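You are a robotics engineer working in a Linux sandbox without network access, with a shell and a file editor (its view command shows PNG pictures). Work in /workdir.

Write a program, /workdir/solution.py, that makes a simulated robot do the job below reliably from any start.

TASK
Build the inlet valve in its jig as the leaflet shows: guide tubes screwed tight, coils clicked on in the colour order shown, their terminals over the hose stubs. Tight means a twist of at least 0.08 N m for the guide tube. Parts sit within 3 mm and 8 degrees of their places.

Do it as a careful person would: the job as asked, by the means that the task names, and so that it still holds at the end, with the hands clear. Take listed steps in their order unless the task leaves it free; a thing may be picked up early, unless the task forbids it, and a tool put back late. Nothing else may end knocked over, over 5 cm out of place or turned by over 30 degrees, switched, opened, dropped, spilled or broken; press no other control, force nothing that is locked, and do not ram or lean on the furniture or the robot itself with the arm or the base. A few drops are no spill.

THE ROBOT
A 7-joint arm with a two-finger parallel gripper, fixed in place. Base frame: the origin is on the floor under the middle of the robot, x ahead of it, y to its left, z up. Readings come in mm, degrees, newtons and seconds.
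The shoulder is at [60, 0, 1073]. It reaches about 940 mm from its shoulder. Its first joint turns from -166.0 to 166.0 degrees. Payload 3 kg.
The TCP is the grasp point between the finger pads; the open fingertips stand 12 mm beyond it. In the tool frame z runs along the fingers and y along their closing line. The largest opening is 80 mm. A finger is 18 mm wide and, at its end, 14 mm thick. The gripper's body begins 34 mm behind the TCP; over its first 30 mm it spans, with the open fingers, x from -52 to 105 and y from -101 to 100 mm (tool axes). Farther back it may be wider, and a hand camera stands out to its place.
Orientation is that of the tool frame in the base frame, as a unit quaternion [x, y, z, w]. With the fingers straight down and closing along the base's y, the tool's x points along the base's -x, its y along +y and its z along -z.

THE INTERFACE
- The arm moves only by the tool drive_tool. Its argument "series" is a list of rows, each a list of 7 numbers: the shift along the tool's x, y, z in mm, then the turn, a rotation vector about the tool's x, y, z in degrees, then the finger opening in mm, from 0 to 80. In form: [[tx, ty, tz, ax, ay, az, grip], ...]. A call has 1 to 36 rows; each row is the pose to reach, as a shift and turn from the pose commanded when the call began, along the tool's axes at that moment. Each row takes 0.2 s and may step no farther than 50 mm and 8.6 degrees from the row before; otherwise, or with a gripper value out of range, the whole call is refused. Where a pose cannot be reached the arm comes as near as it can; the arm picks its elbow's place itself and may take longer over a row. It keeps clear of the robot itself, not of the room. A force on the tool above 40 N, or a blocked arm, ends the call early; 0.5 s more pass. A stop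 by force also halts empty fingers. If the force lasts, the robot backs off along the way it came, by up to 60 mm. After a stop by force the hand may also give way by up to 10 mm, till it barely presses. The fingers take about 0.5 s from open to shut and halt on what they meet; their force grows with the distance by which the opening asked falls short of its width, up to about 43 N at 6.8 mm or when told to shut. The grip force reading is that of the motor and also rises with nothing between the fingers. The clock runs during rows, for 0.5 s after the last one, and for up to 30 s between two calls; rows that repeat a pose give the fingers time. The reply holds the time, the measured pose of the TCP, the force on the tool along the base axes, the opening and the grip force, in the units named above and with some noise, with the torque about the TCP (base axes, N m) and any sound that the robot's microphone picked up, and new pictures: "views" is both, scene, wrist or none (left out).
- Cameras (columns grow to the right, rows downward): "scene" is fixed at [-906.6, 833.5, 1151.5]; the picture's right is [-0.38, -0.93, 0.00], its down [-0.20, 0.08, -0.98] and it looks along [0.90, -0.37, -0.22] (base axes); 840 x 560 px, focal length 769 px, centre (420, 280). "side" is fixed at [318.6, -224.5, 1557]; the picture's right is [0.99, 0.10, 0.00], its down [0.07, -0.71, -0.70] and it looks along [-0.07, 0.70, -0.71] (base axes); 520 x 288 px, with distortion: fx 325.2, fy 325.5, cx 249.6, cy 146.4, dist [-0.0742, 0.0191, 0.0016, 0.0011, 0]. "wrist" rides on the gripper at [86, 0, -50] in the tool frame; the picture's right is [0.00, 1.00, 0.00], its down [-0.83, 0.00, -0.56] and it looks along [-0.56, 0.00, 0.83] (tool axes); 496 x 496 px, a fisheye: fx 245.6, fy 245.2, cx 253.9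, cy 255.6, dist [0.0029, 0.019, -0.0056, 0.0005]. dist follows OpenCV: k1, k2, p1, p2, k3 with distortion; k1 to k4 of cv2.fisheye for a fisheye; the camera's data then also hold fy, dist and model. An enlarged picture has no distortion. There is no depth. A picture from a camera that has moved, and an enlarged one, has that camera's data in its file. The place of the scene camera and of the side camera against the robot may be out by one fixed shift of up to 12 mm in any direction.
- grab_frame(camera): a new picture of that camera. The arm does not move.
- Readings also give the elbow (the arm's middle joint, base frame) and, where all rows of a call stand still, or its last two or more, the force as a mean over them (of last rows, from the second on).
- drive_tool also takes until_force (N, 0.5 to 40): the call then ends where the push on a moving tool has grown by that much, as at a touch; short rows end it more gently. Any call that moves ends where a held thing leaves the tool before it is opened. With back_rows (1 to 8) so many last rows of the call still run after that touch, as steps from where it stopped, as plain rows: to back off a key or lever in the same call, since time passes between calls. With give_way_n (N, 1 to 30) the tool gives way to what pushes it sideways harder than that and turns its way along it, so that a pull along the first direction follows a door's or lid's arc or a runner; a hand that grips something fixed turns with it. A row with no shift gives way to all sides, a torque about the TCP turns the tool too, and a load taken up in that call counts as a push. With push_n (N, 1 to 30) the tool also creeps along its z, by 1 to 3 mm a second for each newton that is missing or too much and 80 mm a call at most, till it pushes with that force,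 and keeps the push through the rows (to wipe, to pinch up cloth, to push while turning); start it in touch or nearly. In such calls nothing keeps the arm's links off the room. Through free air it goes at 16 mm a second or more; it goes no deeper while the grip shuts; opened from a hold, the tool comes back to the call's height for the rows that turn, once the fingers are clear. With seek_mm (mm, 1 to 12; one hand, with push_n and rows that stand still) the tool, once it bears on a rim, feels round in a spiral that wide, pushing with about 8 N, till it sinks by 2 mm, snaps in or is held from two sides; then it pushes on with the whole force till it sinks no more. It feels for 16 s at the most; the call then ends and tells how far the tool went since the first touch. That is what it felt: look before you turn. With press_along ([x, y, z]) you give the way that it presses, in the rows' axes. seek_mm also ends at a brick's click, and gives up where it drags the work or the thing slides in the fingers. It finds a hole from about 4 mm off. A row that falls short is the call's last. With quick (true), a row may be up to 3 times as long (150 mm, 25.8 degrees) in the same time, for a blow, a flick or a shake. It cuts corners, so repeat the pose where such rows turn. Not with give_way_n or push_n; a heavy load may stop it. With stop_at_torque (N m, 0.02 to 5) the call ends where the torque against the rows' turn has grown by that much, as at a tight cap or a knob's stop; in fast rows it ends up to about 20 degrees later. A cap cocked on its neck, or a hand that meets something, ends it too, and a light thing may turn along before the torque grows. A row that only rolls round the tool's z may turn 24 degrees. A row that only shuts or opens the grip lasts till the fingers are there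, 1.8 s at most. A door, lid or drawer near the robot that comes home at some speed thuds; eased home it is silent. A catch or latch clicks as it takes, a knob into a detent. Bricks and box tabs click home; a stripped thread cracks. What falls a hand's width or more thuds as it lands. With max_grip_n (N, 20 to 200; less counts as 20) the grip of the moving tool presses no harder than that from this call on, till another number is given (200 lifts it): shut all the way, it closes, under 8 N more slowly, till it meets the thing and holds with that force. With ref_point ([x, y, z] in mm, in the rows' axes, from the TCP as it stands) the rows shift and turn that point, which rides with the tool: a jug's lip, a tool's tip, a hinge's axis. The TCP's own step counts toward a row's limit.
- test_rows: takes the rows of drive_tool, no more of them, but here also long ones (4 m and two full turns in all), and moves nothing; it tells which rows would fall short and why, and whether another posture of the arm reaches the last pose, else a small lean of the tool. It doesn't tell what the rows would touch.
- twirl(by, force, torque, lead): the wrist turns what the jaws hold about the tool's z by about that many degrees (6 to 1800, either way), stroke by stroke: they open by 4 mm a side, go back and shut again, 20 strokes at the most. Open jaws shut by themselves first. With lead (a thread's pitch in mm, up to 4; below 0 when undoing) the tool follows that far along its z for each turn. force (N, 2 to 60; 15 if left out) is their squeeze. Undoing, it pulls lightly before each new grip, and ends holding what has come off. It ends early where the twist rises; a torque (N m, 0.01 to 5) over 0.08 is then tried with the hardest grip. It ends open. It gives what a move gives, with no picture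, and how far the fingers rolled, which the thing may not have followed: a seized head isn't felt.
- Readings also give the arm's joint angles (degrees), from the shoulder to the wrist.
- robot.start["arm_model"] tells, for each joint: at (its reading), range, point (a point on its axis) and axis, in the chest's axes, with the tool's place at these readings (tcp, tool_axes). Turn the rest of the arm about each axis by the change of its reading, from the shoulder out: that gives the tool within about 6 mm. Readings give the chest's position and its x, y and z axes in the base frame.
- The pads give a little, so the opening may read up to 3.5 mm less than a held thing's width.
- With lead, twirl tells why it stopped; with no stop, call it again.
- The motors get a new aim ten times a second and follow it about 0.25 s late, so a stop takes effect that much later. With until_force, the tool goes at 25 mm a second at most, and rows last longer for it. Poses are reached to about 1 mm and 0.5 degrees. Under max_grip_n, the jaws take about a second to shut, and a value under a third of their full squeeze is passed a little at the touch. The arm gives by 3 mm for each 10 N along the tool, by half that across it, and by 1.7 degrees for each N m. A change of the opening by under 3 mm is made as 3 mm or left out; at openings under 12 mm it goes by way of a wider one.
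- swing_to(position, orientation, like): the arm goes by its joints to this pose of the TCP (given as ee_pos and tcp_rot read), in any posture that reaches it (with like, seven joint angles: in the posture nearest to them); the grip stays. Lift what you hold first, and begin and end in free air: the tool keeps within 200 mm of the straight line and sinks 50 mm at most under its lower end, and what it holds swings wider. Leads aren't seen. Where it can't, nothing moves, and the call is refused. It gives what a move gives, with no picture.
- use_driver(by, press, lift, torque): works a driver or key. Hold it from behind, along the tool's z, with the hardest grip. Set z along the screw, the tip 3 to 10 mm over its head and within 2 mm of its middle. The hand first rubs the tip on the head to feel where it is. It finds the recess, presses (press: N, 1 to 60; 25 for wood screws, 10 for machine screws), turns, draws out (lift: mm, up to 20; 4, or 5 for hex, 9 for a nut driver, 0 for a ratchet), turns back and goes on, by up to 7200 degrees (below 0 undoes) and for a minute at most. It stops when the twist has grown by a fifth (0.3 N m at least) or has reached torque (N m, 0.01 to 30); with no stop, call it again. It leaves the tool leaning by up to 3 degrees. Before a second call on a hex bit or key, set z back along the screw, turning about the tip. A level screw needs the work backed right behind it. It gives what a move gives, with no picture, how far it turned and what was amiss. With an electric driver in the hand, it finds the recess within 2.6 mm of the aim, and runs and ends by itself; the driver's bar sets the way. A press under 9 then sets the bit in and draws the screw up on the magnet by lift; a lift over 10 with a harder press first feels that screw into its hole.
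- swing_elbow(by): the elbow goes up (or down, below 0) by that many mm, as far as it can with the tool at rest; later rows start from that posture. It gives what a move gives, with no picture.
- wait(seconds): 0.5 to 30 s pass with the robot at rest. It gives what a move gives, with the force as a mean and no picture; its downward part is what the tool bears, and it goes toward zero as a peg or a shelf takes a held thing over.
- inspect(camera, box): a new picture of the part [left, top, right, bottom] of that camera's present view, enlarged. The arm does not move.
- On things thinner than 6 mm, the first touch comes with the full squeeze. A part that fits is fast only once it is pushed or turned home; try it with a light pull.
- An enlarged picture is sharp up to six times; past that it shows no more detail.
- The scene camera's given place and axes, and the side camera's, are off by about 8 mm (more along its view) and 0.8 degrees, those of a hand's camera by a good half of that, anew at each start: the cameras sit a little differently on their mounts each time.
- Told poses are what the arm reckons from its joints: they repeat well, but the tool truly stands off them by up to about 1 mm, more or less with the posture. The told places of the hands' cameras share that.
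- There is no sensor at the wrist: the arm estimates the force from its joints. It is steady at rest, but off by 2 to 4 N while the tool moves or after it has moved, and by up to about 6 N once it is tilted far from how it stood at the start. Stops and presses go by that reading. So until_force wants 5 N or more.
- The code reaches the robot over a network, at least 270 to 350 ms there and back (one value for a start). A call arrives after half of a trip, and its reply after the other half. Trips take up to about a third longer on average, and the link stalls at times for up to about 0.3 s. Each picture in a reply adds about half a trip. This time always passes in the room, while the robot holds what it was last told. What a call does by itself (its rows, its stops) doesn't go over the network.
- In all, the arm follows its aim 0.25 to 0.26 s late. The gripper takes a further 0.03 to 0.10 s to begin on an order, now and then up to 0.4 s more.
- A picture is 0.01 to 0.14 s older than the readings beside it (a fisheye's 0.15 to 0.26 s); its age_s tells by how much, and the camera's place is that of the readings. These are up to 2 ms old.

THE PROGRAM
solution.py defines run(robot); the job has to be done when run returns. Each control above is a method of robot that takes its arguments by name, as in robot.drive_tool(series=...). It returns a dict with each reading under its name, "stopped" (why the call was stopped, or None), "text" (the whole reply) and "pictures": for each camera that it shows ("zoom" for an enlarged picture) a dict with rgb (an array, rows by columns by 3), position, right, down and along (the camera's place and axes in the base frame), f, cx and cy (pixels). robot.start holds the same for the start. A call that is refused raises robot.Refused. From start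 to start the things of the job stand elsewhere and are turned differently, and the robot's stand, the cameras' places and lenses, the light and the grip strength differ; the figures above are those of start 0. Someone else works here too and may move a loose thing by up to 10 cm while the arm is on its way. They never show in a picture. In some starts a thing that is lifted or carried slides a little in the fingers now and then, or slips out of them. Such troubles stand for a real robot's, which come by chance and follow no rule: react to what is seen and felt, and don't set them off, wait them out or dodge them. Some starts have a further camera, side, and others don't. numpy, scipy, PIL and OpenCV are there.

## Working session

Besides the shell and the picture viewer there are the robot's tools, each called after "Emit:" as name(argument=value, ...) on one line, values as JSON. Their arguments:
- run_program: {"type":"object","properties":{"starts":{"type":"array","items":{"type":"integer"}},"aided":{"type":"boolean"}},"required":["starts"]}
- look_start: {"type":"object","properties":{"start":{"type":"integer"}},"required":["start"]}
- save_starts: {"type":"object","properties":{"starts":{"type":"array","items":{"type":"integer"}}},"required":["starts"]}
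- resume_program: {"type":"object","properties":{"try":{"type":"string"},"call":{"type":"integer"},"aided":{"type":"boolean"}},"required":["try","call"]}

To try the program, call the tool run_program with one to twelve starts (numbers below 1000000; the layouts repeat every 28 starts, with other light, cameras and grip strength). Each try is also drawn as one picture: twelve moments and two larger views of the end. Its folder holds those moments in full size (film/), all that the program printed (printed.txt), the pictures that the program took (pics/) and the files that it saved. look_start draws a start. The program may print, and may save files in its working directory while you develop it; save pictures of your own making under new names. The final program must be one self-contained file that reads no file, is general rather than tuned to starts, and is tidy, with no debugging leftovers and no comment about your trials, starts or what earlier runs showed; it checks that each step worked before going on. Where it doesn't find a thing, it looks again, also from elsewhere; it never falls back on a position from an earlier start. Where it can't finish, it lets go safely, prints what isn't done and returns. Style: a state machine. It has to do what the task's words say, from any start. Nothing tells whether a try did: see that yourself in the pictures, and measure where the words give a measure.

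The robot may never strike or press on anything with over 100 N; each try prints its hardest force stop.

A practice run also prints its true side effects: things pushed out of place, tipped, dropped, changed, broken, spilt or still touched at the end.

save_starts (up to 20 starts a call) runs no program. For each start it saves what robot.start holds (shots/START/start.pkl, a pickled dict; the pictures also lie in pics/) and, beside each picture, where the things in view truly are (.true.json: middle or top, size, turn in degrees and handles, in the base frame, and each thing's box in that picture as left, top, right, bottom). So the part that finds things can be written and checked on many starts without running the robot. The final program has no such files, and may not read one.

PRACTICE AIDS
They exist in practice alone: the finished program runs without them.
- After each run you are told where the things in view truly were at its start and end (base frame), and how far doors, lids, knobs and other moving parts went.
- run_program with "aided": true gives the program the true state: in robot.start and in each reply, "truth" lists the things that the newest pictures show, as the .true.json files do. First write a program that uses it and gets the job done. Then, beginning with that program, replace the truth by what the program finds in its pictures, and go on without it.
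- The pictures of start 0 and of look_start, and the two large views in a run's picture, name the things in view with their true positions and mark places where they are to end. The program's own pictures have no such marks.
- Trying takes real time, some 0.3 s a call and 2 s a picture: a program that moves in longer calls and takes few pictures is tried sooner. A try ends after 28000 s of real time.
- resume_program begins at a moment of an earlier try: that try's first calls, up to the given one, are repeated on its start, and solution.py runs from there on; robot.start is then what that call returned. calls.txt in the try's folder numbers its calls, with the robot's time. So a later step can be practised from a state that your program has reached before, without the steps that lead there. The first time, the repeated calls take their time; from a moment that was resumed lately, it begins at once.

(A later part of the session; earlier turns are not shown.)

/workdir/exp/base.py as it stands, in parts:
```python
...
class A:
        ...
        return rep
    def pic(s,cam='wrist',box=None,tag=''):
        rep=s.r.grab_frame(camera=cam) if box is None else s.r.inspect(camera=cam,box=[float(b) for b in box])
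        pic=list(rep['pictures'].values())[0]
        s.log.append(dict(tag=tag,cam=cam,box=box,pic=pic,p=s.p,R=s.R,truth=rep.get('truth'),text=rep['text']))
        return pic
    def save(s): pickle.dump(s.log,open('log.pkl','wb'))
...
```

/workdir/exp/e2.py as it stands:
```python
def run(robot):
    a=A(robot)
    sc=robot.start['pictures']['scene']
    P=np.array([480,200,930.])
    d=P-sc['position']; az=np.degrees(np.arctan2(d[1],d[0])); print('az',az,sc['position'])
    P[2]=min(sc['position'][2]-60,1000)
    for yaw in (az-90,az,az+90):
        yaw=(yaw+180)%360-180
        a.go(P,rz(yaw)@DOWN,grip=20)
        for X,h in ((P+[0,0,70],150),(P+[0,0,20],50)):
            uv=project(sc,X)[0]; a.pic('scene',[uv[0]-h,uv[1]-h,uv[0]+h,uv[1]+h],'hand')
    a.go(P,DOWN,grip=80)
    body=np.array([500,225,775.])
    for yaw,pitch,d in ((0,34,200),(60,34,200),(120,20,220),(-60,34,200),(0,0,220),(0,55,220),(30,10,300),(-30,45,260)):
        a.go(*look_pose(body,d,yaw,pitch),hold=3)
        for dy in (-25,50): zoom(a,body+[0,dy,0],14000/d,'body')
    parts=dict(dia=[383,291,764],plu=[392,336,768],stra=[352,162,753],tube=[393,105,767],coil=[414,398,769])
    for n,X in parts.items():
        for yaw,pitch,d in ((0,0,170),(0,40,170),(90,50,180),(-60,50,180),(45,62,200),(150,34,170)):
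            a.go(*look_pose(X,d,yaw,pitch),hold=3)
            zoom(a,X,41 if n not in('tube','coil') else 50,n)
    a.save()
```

Emit:
run_program(starts=[2])

```text
start 2: the program crashed; ended at 3 s after 2 calls; force stops 0; side effects: none; picture: runs/004_start2/film.png
truly, at the start (base frame, mm): diaphragm middle [383.0, 291.0, 764.0], turned 121.0 degrees; plunger middle [587.0, 528.0, 768.0], turned -57.0 degrees; diaphragm middle [570.0, 354.0, 764.0], turned -148.0 degrees; plunger middle [400.0, 460.0, 768.0], turned 97.0 degrees; diaphragm middle [505.0, 615.0, 750.0], turned 86.0 degrees; plunger middle [392.0, 336.0, 768.0], turned 2.0 degrees; inlet strainer middle [352.0, 162.0, 753.0], turned -42.0 degrees; guide tube middle [471.0, 5.0, 767.0], turned -158.0 degrees; red coil middle [569.0, 227.0, 769.0], turned 21.0 degrees; guide tube middle [498.0, -139.0, 753.0], turned -167.0 degrees; blue coil middle [370.0, -21.0, 769.0], turned -103.0 degrees; guide tube middle [393.0, 105.0, 767.0], turned 5.0 degrees; green coil middle [414.0, 398.0, 769.0], turned 62.0 degrees; inlet valve body middle [491.0, 250.0, 778.0], turned -90.0 degrees; inlet valve board middle [500.0, 250.0, 751.0], turned -90.0 degrees; inlet valve leaflet middle [768.0, 317.0, 873.0], turned -92.0 degrees
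truly, at the end (base frame, mm): diaphragm middle [383.0, 291.0, 764.0], turned 121.0 degrees; plunger middle [587.0, 528.0, 768.0], turned -57.0 degrees; diaphragm middle [570.0, 354.0, 764.0], turned -148.0 degrees; plunger middle [400.0, 460.0, 768.0], turned 97.0 degrees; diaphragm middle [505.0, 615.0, 750.0], turned 86.0 degrees; plunger middle [392.0, 336.0, 768.0], turned 2.0 degrees; inlet strainer middle [352.0, 162.0, 753.0], turned -42.0 degrees; guide tube middle [471.0, 5.0, 767.0], turned -158.0 degrees; red coil middle [569.0, 227.0, 769.0], turned 21.0 degrees; guide tube middle [498.0, -139.0, 753.0], turned -167.0 degrees; blue coil middle [370.0, -21.0, 769.0], turned -103.0 degrees; guide tube middle [393.0, 105.0, 767.0], turned 5.0 degrees; green coil middle [414.0, 398.0, 769.0], turned 62.0 degrees; inlet valve body middle [491.0, 250.0, 778.0], turned -90.0 degrees; inlet valve board middle [500.0, 250.0, 751.0], turned -90.0 degrees; inlet valve leaflet middle [768.0, 317.0, 873.0], turned -92.0 degrees
az 62.57980726952176 [  81.2 -568.7 1128.6]
go [ 480.  200. 1000.] -> [479.  200.2 999.5] rot err 0.16 None q [31.7, -8.8, -6.1, 140.0, -1.0, 48.7, 53.6] F [-1.0, 0.2, 0.5] open 20.4 t 1.9
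Traceback (most recent call last):
  File "solution.py", line 64, in run
    uv=project(sc,X)[0]; a.pic('scene',[uv[0]-h,uv[1]-h,uv[0]+h,uv[1]+h],'hand')
                         ~~~~~^^^^^^^^^^^^^^^^^^^^^^^^^^^^^^^^^^^^^^^^^^^^^^^^^^
  File "solution.py", line 30, in pic
    rep=s.r.grab_frame(camera=cam) if box is None else s.r.inspect(camera=cam,box=[float(b) for b in box])
                                                       ~~~~~~~~~~~^^^^^^^^^^^^^^^^^^^^^^^^^^^^^^^^^^^^^^^^
Refused: -53.2240855871697 is not a number from 0 to 560
```

```bash
cd /workdir; python3 - <<'E'
s=open('exp/base.py').read()
s=s.replace("    def pic(s,cam='wrist',box=None,tag=''):\n","""    def pic(s,cam='wrist',box=None,tag=''):
        if box is not None:
            H,W=s.r.start['pictures'][cam]['rgb'].shape[:2]; box=np.array(box,float)
            box[[0,2]]+=max(0,-box[0])-max(0,box[2]-W); box[[1,3]]+=max(0,-box[1])-max(0,box[3]-H); box=np.clip(box,0,[W,H,W,H])
""")
open('exp/base.py','w').write(s)
s=open('exp/e2.py').read()
s=s.replace("P[2]=min(sc['position'][2]-60,1000)","P[2]=900")
open('exp/e2.py','w').write(s)
E
cat exp/base.py exp/e2.py > solution.py
```

```text
(no output)
```

Emit:
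run_program(starts=[2], aided=true)

```text
start 2: the program ran to its end; ended at 182 s after 94 calls; force stops 0; side effects: none; picture: runs/005_start2/film.png
truly, at the start (base frame, mm): diaphragm middle [383.0, 291.0, 764.0], turned 121.0 degrees; plunger middle [587.0, 528.0, 768.0], turned -57.0 degrees; diaphragm middle [570.0, 354.0, 764.0], turned -148.0 degrees; plunger middle [400.0, 460.0, 768.0], turned 97.0 degrees; diaphragm middle [505.0, 615.0, 750.0], turned 86.0 degrees; plunger middle [392.0, 336.0, 768.0], turned 2.0 degrees; inlet strainer middle [352.0, 162.0, 753.0], turned -42.0 degrees; guide tube middle [471.0, 5.0, 767.0], turned -158.0 degrees; red coil middle [569.0, 227.0, 769.0], turned 21.0 degrees; guide tube middle [498.0, -139.0, 753.0], turned -167.0 degrees; blue coil middle [370.0, -21.0, 769.0], turned -103.0 degrees; guide tube middle [393.0, 105.0, 767.0], turned 5.0 degrees; green coil middle [414.0, 398.0, 769.0], turned 62.0 degrees; inlet valve body middle [491.0, 250.0, 778.0], turned -90.0 degrees; inlet valve board middle [500.0, 250.0, 751.0], turned -90.0 degrees; inlet valve leaflet middle [768.0, 317.0, 873.0], turned -92.0 degrees
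truly, at the end (base frame, mm): diaphragm middle [383.0, 291.0, 764.0], turned 121.0 degrees; plunger middle [587.0, 528.0, 768.0], turned -57.0 degrees; diaphragm middle [570.0, 354.0, 764.0], turned -148.0 degrees; plunger middle [400.0, 460.0, 768.0], turned 97.0 degrees; diaphragm middle [505.0, 615.0, 750.0], turned 86.0 degrees; plunger middle [392.0, 336.0, 768.0], turned 2.0 degrees; inlet strainer middle [352.0, 162.0, 753.0], turned -42.0 degrees; guide tube middle [471.0, 5.0, 767.0], turned -158.0 degrees; red coil middle [569.0, 227.0, 769.0], turned 21.0 degrees; guide tube middle [498.0, -139.0, 753.0], turned -167.0 degrees; blue coil middle [370.0, -21.0, 769.0], turned -103.0 degrees; guide tube middle [393.0, 105.0, 767.0], turned 5.0 degrees; green coil middle [414.0, 398.0, 769.0], turned 62.0 degrees; inlet valve body middle [491.0, 250.0, 778.0], turned -90.0 degrees; inlet valve board middle [500.0, 250.0, 751.0], turned -90.0 degrees; inlet valve leaflet middle [768.0, 317.0, 873.0], turned -92.0 degrees
.9, 10.3] F [1.1, -0.3, -0.2] open 80.0 t 102.4
go [352.   120.5  844.04] -> [351.8 120.4 844. ] rot err 0.3 None q [4.8, -7.1, 21.9, 169.0, 58.4, 19.5, -119.2] F [-1.5, 0.0, 1.7] open 80.0 t 106.9
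go [331.25 197.94 844.04] -> [330.5 197.5 844.4] rot err 0.43 None q [57.5, 20.4, -7.3, 134.7, 156.4, -32.6, -48.8] F [0.1, -0.1, -0.7] open 80.0 t 113.0
go [297.43 107.43 842.81] -> [311.3 146.2 843.6] rot err 45.3 None q [146.8, 28.8, -80.9, 168.5, 121.4, 9.5, -50.2] F [-1.7, -0.6, -0.9] open 80.0 t 116.8
go [359.97 157.4  843.66] -> [360.7 157.9 843.5] rot err 0.12 None q [131.2, 33.6, -88.1, 161.3, 65.4, 37.1, -166.7] F [-1.2, 0.1, 1.3] open 80.0 t 122.7
go [436.06 105.   847.31] -> [435.9 104.8 847.4] rot err 0.27 None q [88.5, 64.8, -79.3, 128.5, 56.8, 95.6, -31.4] F [0.5, 1.8, 0.4] open 80.0 t 128.6
go [374.37 105.   856.2 ] -> [374.6 104.4 856. ] rot err 0.26 None q [130.3, 69.9, -88.2, 164.0, 89.5, 65.3, -34.2] F [0.2, -0.3, 0.3] open 80.0 t 131.9
go [393.    63.5  858.04] -> [392.4  64.1 858.1] rot err 0.02 None q [109.5, 62.9, -92.7, 160.6, 88.4, 77.6, -142.4] F [0.0, 0.3, 0.8] open 80.0 t 136.3
go [372.25 140.94 858.04] -> [372.8 139.9 858.3] rot err 0.14 None q [136.2, 56.2, -85.0, 160.8, 68.1, 45.2, 48.3] F [-0.5, 0.4, -0.2] open 80.0 t 142.2
go [338.43  50.43 856.81] -> [341.   56.6 855.8] rot err 5.65 None q [164.0, 16.4, -140.4, 173.7, 114.5, 18.9, -126.0] F [-2.1, -1.1, 0.0] open 80.0 t 146.8
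go [400.97 100.4  857.66] -> [401.7 100.2 858. ] rot err 0.16 None q [125.2, 17.6, -99.3, 161.8, 40.9, 27.1, -162.1] F [-1.3, -0.7, -0.4] open 80.0 t 151.9
go [457.06 398.   849.31] -> [456.2 398.  849.4] rot err 0.34 None q [87.7, 59.4, -63.6, 97.3, 62.4, 97.8, 4.3] F [0.8, 1.4, 0.3] open 80.0 t 157.9
go [395.37 398.   858.2 ] -> [395.2 398.3 858.3] rot err 0.29 None q [128.7, 62.3, -77.9, 129.7, 73.8, 58.4, 6.2] F [-0.4, -0.3, 0.9] open 80.0 t 161.2
go [414.   356.5  860.04] -> [414.5 356.5 860.4] rot err 0.46 None q [120.8, 46.7, -75.7, 136.5, 83.6, 53.3, -103.1] F [-0.4, 0.2, 1.3] open 80.0 t 165.6
go [393.25 433.94 860.04] -> [392.9 433.6 860.1] rot err 0.27 None q [127.5, 71.9, -79.0, 118.1, 62.2, 68.1, 78.7] F [-0.8, -1.3, -0.1] open 80.0 t 171.6
go [359.43 343.43 858.81] -> [359.6 343.7 858.2] rot err 0.51 None q [128.2, 29.0, -64.9, 145.9, 112.7, 15.2, -82.6] F [-0.8, -1.0, 1.0] open 80.0 t 176.5
go [421.97 393.4  859.66] -> [421.9 392.5 860.3] rot err 0.2 None q [110.9, 38.4, -63.0, 127.1, 50.0, 45.7, -136.0] F [-0.2, 0.0, 1.1] open 80.0 t 181.4
```

```bash
cd /workdir; cat > tools/logmont.py <<'E'
import sys,pickle,numpy as np
from PIL import Image, ImageDraw
log=pickle.load(open(sys.argv[1],'rb')); tags=sys.argv[2].split(','); cols=int(sys.argv[3]); size=int(sys.argv[4]); gam=float(sys.argv[5]) if len(sys.argv)>5 else 1
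L=[(i,e) for i,e in enumerate(log) if e['tag'] in tags]
rows=(len(L)+cols-1)//cols
M=Image.new('RGB',(cols*size,rows*size))
for j,(i,e) in enumerate(L):
    im=Image.fromarray((255*(e['pic']['rgb']/255.)**gam).astype(np.uint8)); s=size/max(im.size); im=im.resize((int(im.size[0]*s),int(im.size[1]*s)),Image.LANCZOS)
    ImageDraw.Draw(im).text((3,3),f"{i} {e['tag']}",fill='yellow')
    M.paste(im,((j%cols)*size,(j//cols)*size))
M.save('tmp/a.png')
E
python3 tools/logmont.py runs/005_start2/log.pkl hand 3 600 0.6; cp tmp/a.png tmp/b.png;  python3 tools/logmont.py runs/005_start2/log.pkl tube,coil 4 460 0.7
```

```text
(no output)
```

View /workdir/tmp/b.png

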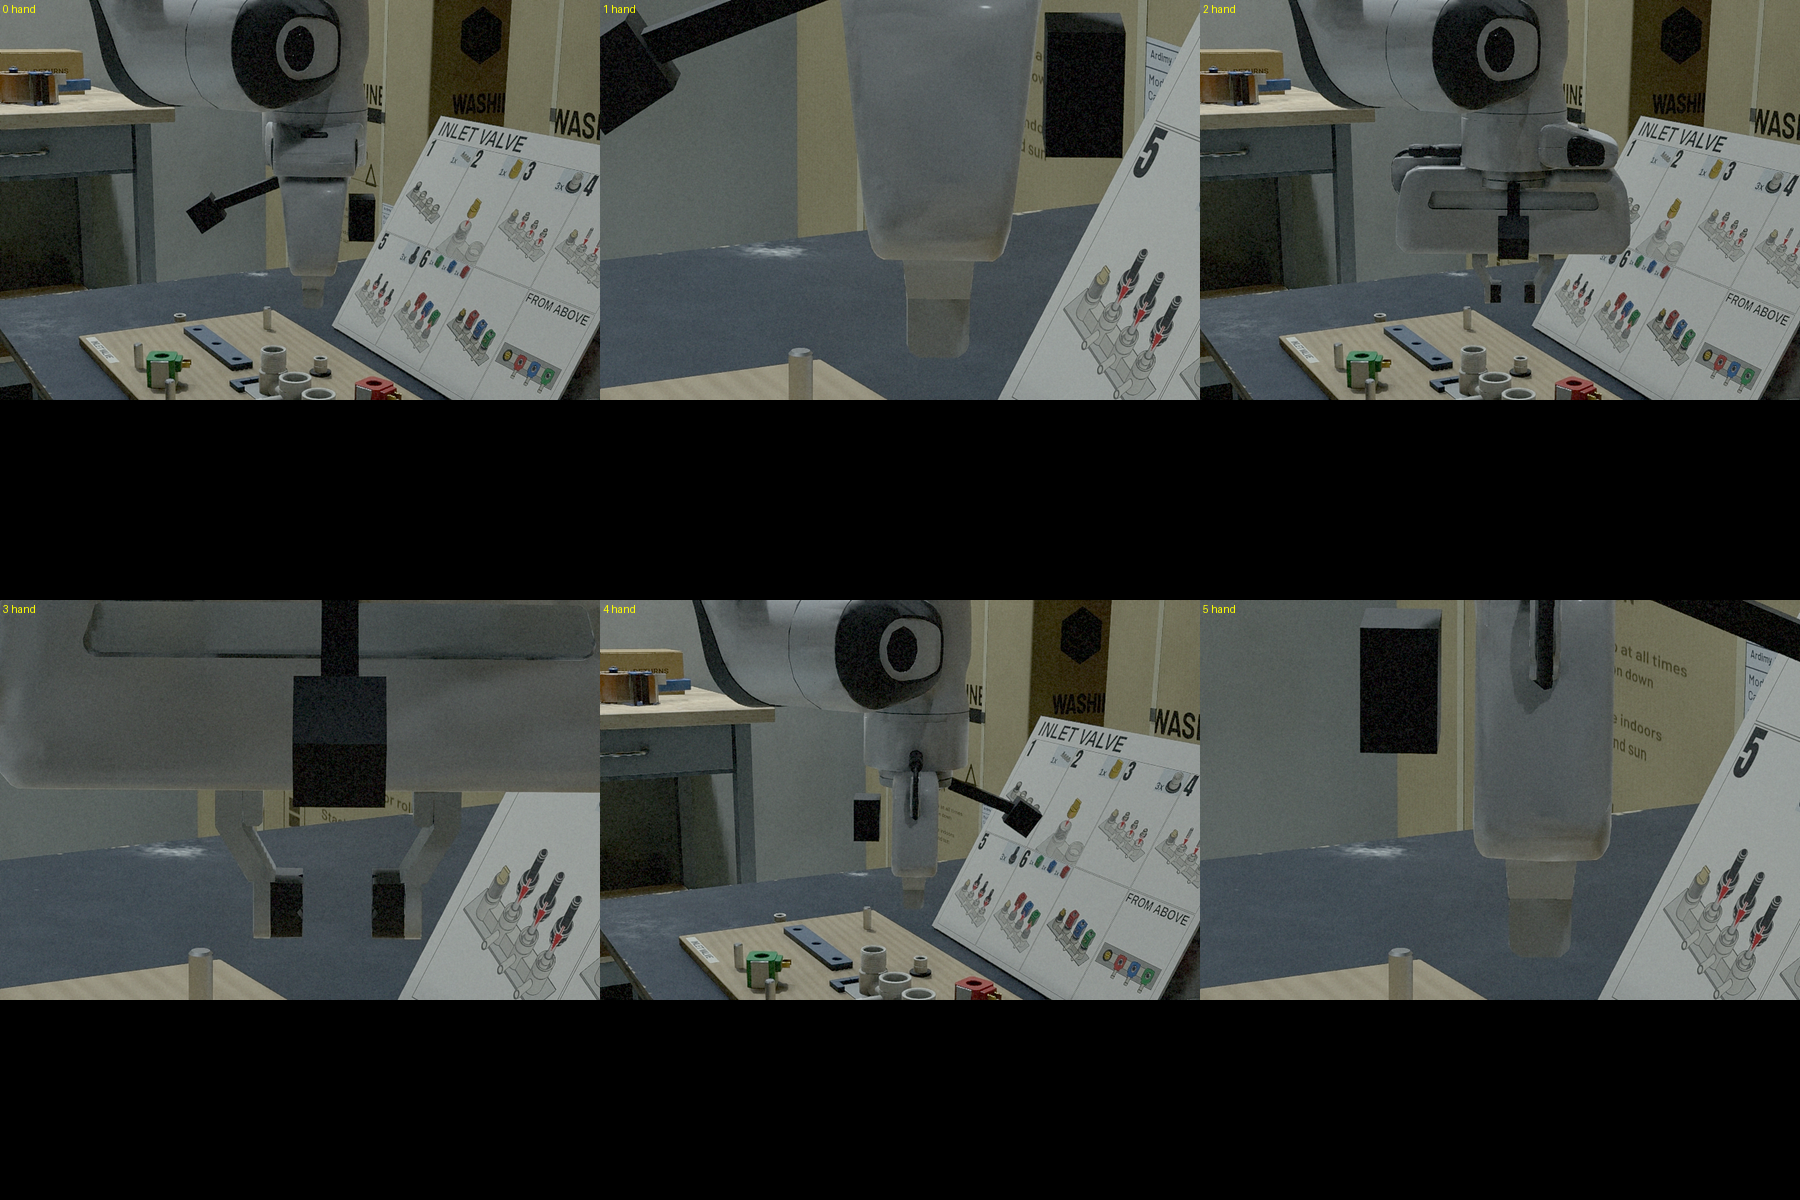

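View /workdir/tmp/a.png

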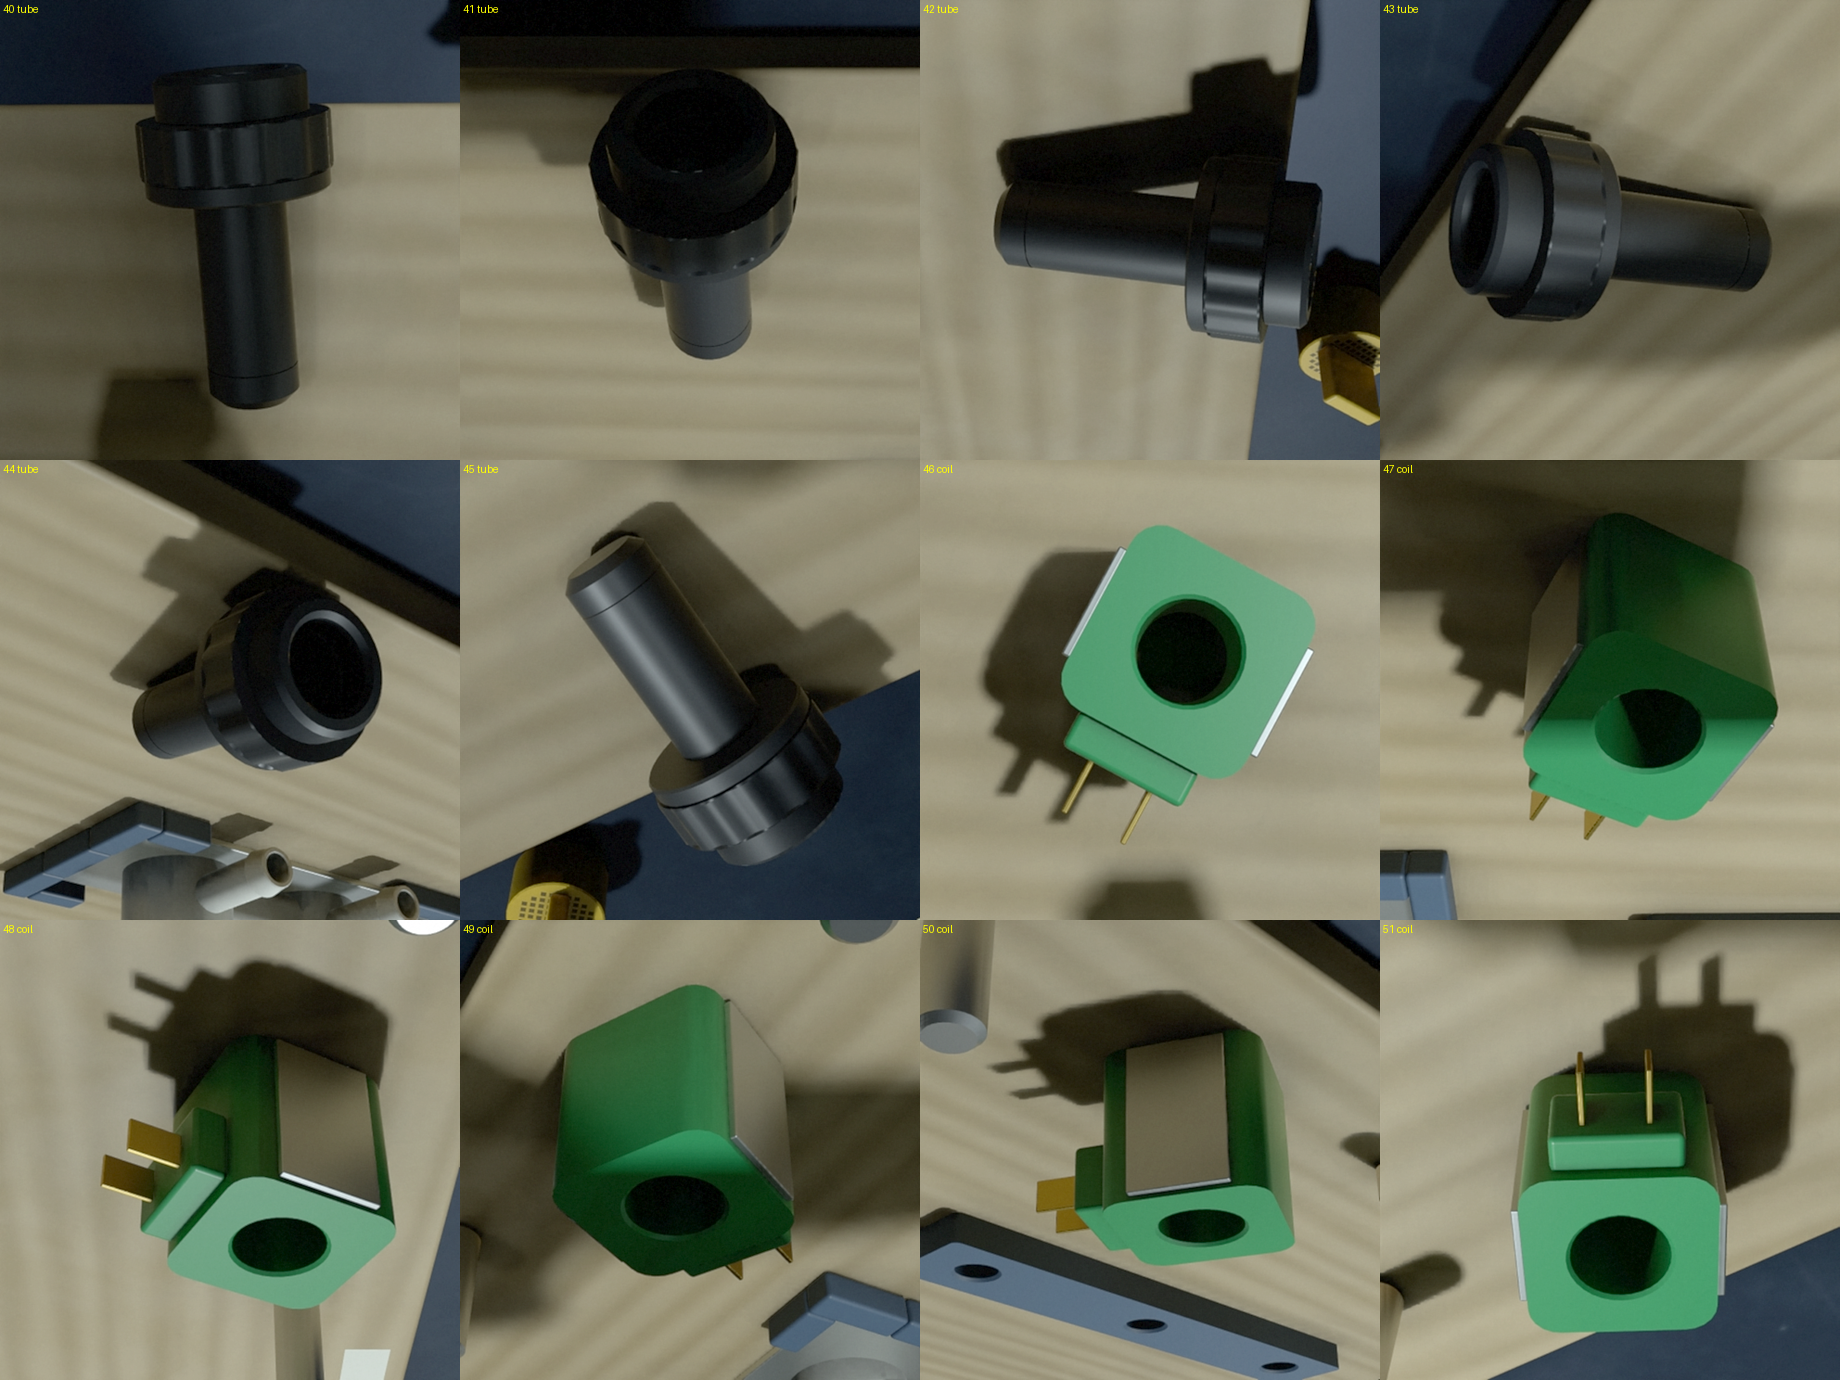

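```bash
cd /workdir; python3 tools/logmont.py runs/005_start2/log.pkl dia,plu,stra 6 320 0.7
```

```text
(no output)
```

View /workdir/tmp/a.png

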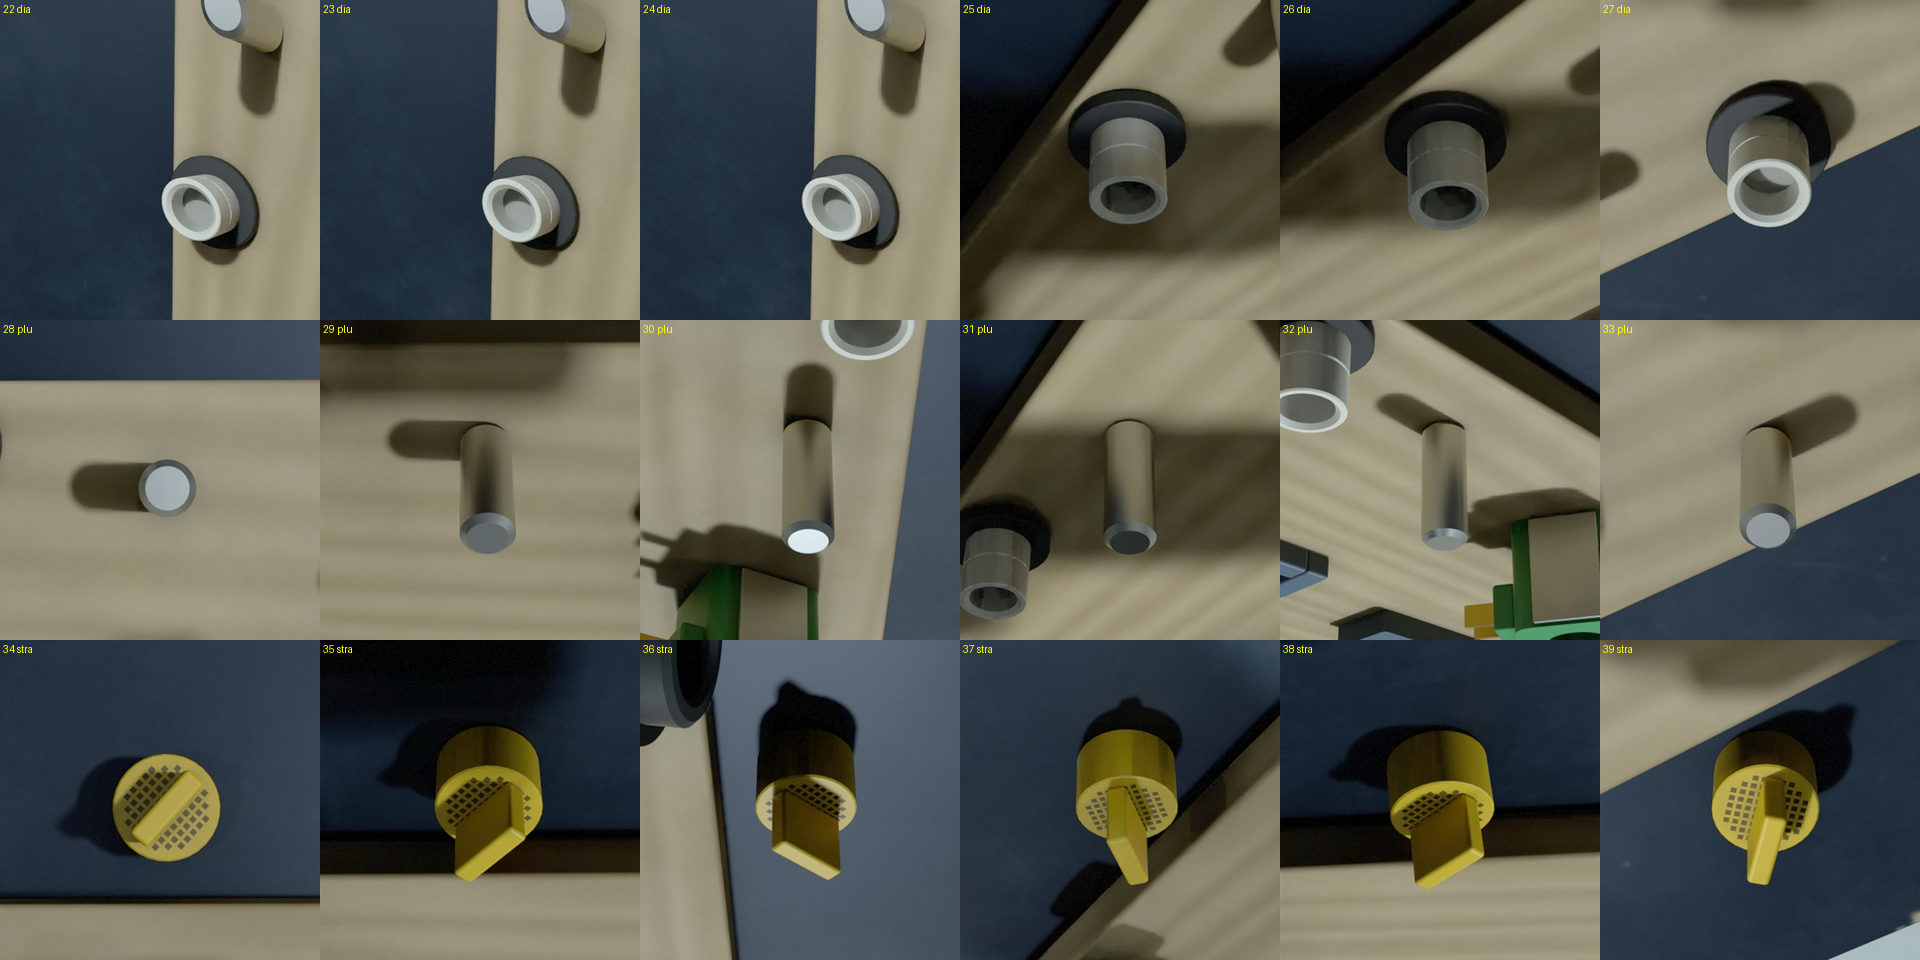

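```bash
cd /workdir; python3 - <<'E'
import pickle,numpy as np
from scipy.spatial.transform import Rotation as Rot
np.set_printoptions(precision=3,suppress=True,linewidth=160)
for i in range(0,28,4):
    s=pickle.load(open(f'shots/{i}/start.pkl','rb')); w=s['pictures']['wrist']; R=Rot.from_quat(s['tcp_rot']).as_matrix()
    print(i,R.T@(w['position']-s['ee_pos']),R.T@w['along'],R.T@w['right'],w['cx'],w['cy'],w['dist'])
log=pickle.load(open('runs/005_start2/log.pkl','rb'))
for e in log[6:22:2]:
    w=e['pic']; print(e['R'].T@(w['position']-e['p']),e['R'].T@w['along'],w['f'],w['cx'],w['cy'],np.round(e['box'],1),list(w))
E
grep -n "go" runs/005_start2/printed.txt | sed -n 1,16p | cut -c1-170; python3 -c "import torch" ; python3 -c "import numba"; pip list 2>/dev/null | head -30
```

```text
0 [ 86.8   0.  -51.1] [-0.562 -0.     0.827] [-0.001  1.     0.   ] 253.9 255.6 [ 0.003  0.019 -0.006  0.001]
4 [ 87.001   0.626 -51.2  ] [-0.562  0.001  0.827] [ 0.  1. -0.] 253.9 255.6 [ 0.003  0.019 -0.006  0.001]
8 [ 86.202  -0.728 -50.398] [-0.562 -0.002  0.827] [-0.002  1.     0.001] 253.9 255.6 [ 0.003  0.019 -0.006  0.001]
12 [ 86.598   0.973 -51.1  ] [-0.562 -0.001  0.827] [-0.001  1.     0.001] 253.9 255.6 [ 0.003  0.019 -0.006  0.001]
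16 [ 85.8  -0.8 -51.3] [-0.562  0.     0.827] [-0.001  1.    -0.001] 253.9 255.6 [ 0.003  0.019 -0.006  0.001]
20 [ 85.799  -0.328 -50.772] [-0.562 -0.002  0.827] [-0.002  1.     0.001] 253.9 255.6 [ 0.003  0.019 -0.006  0.001]
24 [ 86.8   0.3 -50.9] [-0.563 -0.     0.827] [0. 1. 0.] 253.9 255.6 [ 0.003  0.019 -0.006  0.001]
[ 85.398  -0.443 -50.87 ] [-0.563 -0.001  0.827] 796.7 359.6 252.4 [153.3 184.4 293.3 324.4] ['position', 'right', 'down', 'along', 'f', 'cx', 'cy', 'age_s', 'rgb']
[ 86.118  -0.692 -51.083] [-0.561 -0.003  0.828] 800.8 312.0 333.9 [166.7 162.5 306.7 302.5] ['position', 'right', 'down', 'along', 'f', 'cx', 'cy', 'age_s', 'rgb']
[ 86.939  -0.583 -50.916] [-0.561  0.001  0.828] 893.1 189.0 341.9 [204.7 168.7 332.  296. ] ['position', 'right', 'down', 'along', 'f', 'cx', 'cy', 'age_s', 'rgb']
[ 85.632   0.404 -50.584] [-0.565 -0.     0.825] 808.9 272.7 180.6 [177.3 203.7 317.3 343.7] ['position', 'right', 'down', 'along', 'f', 'cx', 'cy', 'age_s', 'rgb']
[ 85.478   0.399 -50.986] [-0.564  0.001  0.826] 899.8 273.3 173.1 [184.  210.4 311.3 337.7] ['position', 'right', 'down', 'along', 'f', 'cx', 'cy', 'age_s', 'rgb']
[ 85.412   0.443 -50.784] [-0.565  0.     0.825] 899.8 272.4 171.9 [184.2 210.7 311.5 338. ] ['position', 'right', 'down', 'along', 'f', 'cx', 'cy', 'age_s', 'rgb']
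[ 85.285   0.533 -50.789] [-0.565  0.001  0.825] 1258.8 276.9 141.3 [201.9 228.6 295.2 321.9] ['position', 'right', 'down', 'along', 'f', 'cx', 'cy', 'age_s', 'rgb']
[ 85.436   0.875 -50.887] [-0.564 -0.001  0.826] 1079.2 267.7 154.0 [195.9 221.6 303.6 329.3] ['position', 'right', 'down', 'along', 'f', 'cx', 'cy', 'age_s', 'rgb']
2:go [480. 200. 900.] -> [479.8 199.6 900.4] rot err 0.26 None q [31.7, 2.9, -6.2, 144.1, 0.7, 32.9, 52.6] F [-1.8, 1.1, -0.1] open 20.4 t 2.1
3:go [480. 200. 900.] -> [479.7 200.1 899.6] rot err 0.32 None q [27.4, 3.0, -1.9, 144.1, -0.1, 32.8, -37.2] F [0.2, 0.7, 0.8] open 20.4 t 6.8
4:go [480. 200. 900.] -> [480.3 199.5 899.3] rot err 0.47 None q [23.1, 3.2, 2.3, 143.8, 0.2, 33.3, -127.4] F [-0.9, 0.3, 0.5] open 20.4 t 11.4
5:go [480. 200. 900.] -> [479.9 200.4 900.2] rot err 0.38 None q [26.8, 3.0, -1.3, 144.0, -0.1, 32.9, 25.3] F [-0.4, 0.4, 0.2] open 80.0 t 17.8
6:go [474.02 225.   890.53] -> [474.1 225.4 891.2] rot err 0.41 None q [28.4, 5.1, 0.2, 143.0, -0.2, 31.8, 28.9] F [0.1, -0.5, 0.9] open 80.0 t 19.5
7:go [487.01 202.5  890.53] -> [487.3 202.7 890. ] rot err 0.44 None q [22.3, 5.6, 3.0, 142.4, -0.3, 32.5, -34.4] F [-0.6, 1.0, 1.5] open 80.0 t 23.7
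8:go [502.05 221.46 912.18] -> [501.5 220.9 912.1] rot err 0.34 None q [23.5, 5.8, 5.8, 137.8, -24.0, 38.5, -71.6] F [-0.9, -0.8, -0.3] open 80.0 t 28.0
9:go [487.01 247.5  890.53] -> [489.1 244.7 892.1] rot err 12.41 None q [-53.6, 86.2, 92.3, 132.5, -86.7, 88.3, -208.7] F [-1.2, -0.8, -0.3] open 80.0 t 35.1
10:go [543.07 225.   905.31] -> [488.8 244.9 891.7] rot err 79.22 None q [-53.6, 86.0, 92.2, 132.5, -86.6, 88.3, -208.8] F [-1.2, -0.6, -0.6] open 80.0 t 37.3
11:go [417.97 225.   885.02] -> [488.5 245.  891.8] rot err 74.72 None q [-53.4, 89.8, 93.3, 132.5, -88.7, 91.5, -208.6] F [-1.4, -0.7, 0.4] open 80.0 t 39.7
12:go [505.12 227.96 989.59] -> [487.4 245.9 891.8] rot err 104.2 None q [-52.6, 98.8, 95.8, 132.6, -93.6, 99.5, -208.9] F [0.2, 1.1, -0.7] open 80.0 t 42.0
13:go [422.09 269.98 925.89] -> [484.4 247.2 892.8] rot err 42.5 None q [-52.5, 98.4, 95.9, 133.1, -93.7, 99.5, -208.8] F [0.3, -0.1, 0.5] open 80.0 t 44.2
14:go [426.06 291.   844.31] -> [483.7 247.6 892.7] rot err 78.68 None q [-52.5, 98.4, 95.9, 133.2, -93.7, 99.5, -208.7] F [0.5, 0.4, 0.7] open 80.0 t 46.4
15:go [364.37 291.   853.2 ] -> [482.5 248.4 892.8] rot err 71.14 None q [-52.5, 92.9, 94.5, 133.0, -90.5, 95.2, -208.8] F [-0.4, -0.7, 1.9] open 80.0 t 48.2
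16:go [383.   249.5  855.04] -> [482.3 248.4 892.6] rot err 161.03 None q [-52.6, 93.0, 94.5, 133.0, -90.5, 95.2, -208.8] F [-0.6, -0.7, 1.9] open 80.0 t 49.9
17:go [362.25 326.94 855.04] -> [362.2 326.8 855.2] rot err 0.51 None q [-32.5, 78.6, 88.0, 137.1, -87.9, 95.1, -195.6] F [-1.2, 0.8, -0.1] open 80.0 t 52.8Traceback (most recent call last):
  File "<string>", line 1, in <module>
    import torch
ModuleNotFoundError: No module named 'torch'
Traceback (most recent call last):
  File "<string>", line 1, in <module>
    import numba
ModuleNotFoundError: No module named 'numba'
```

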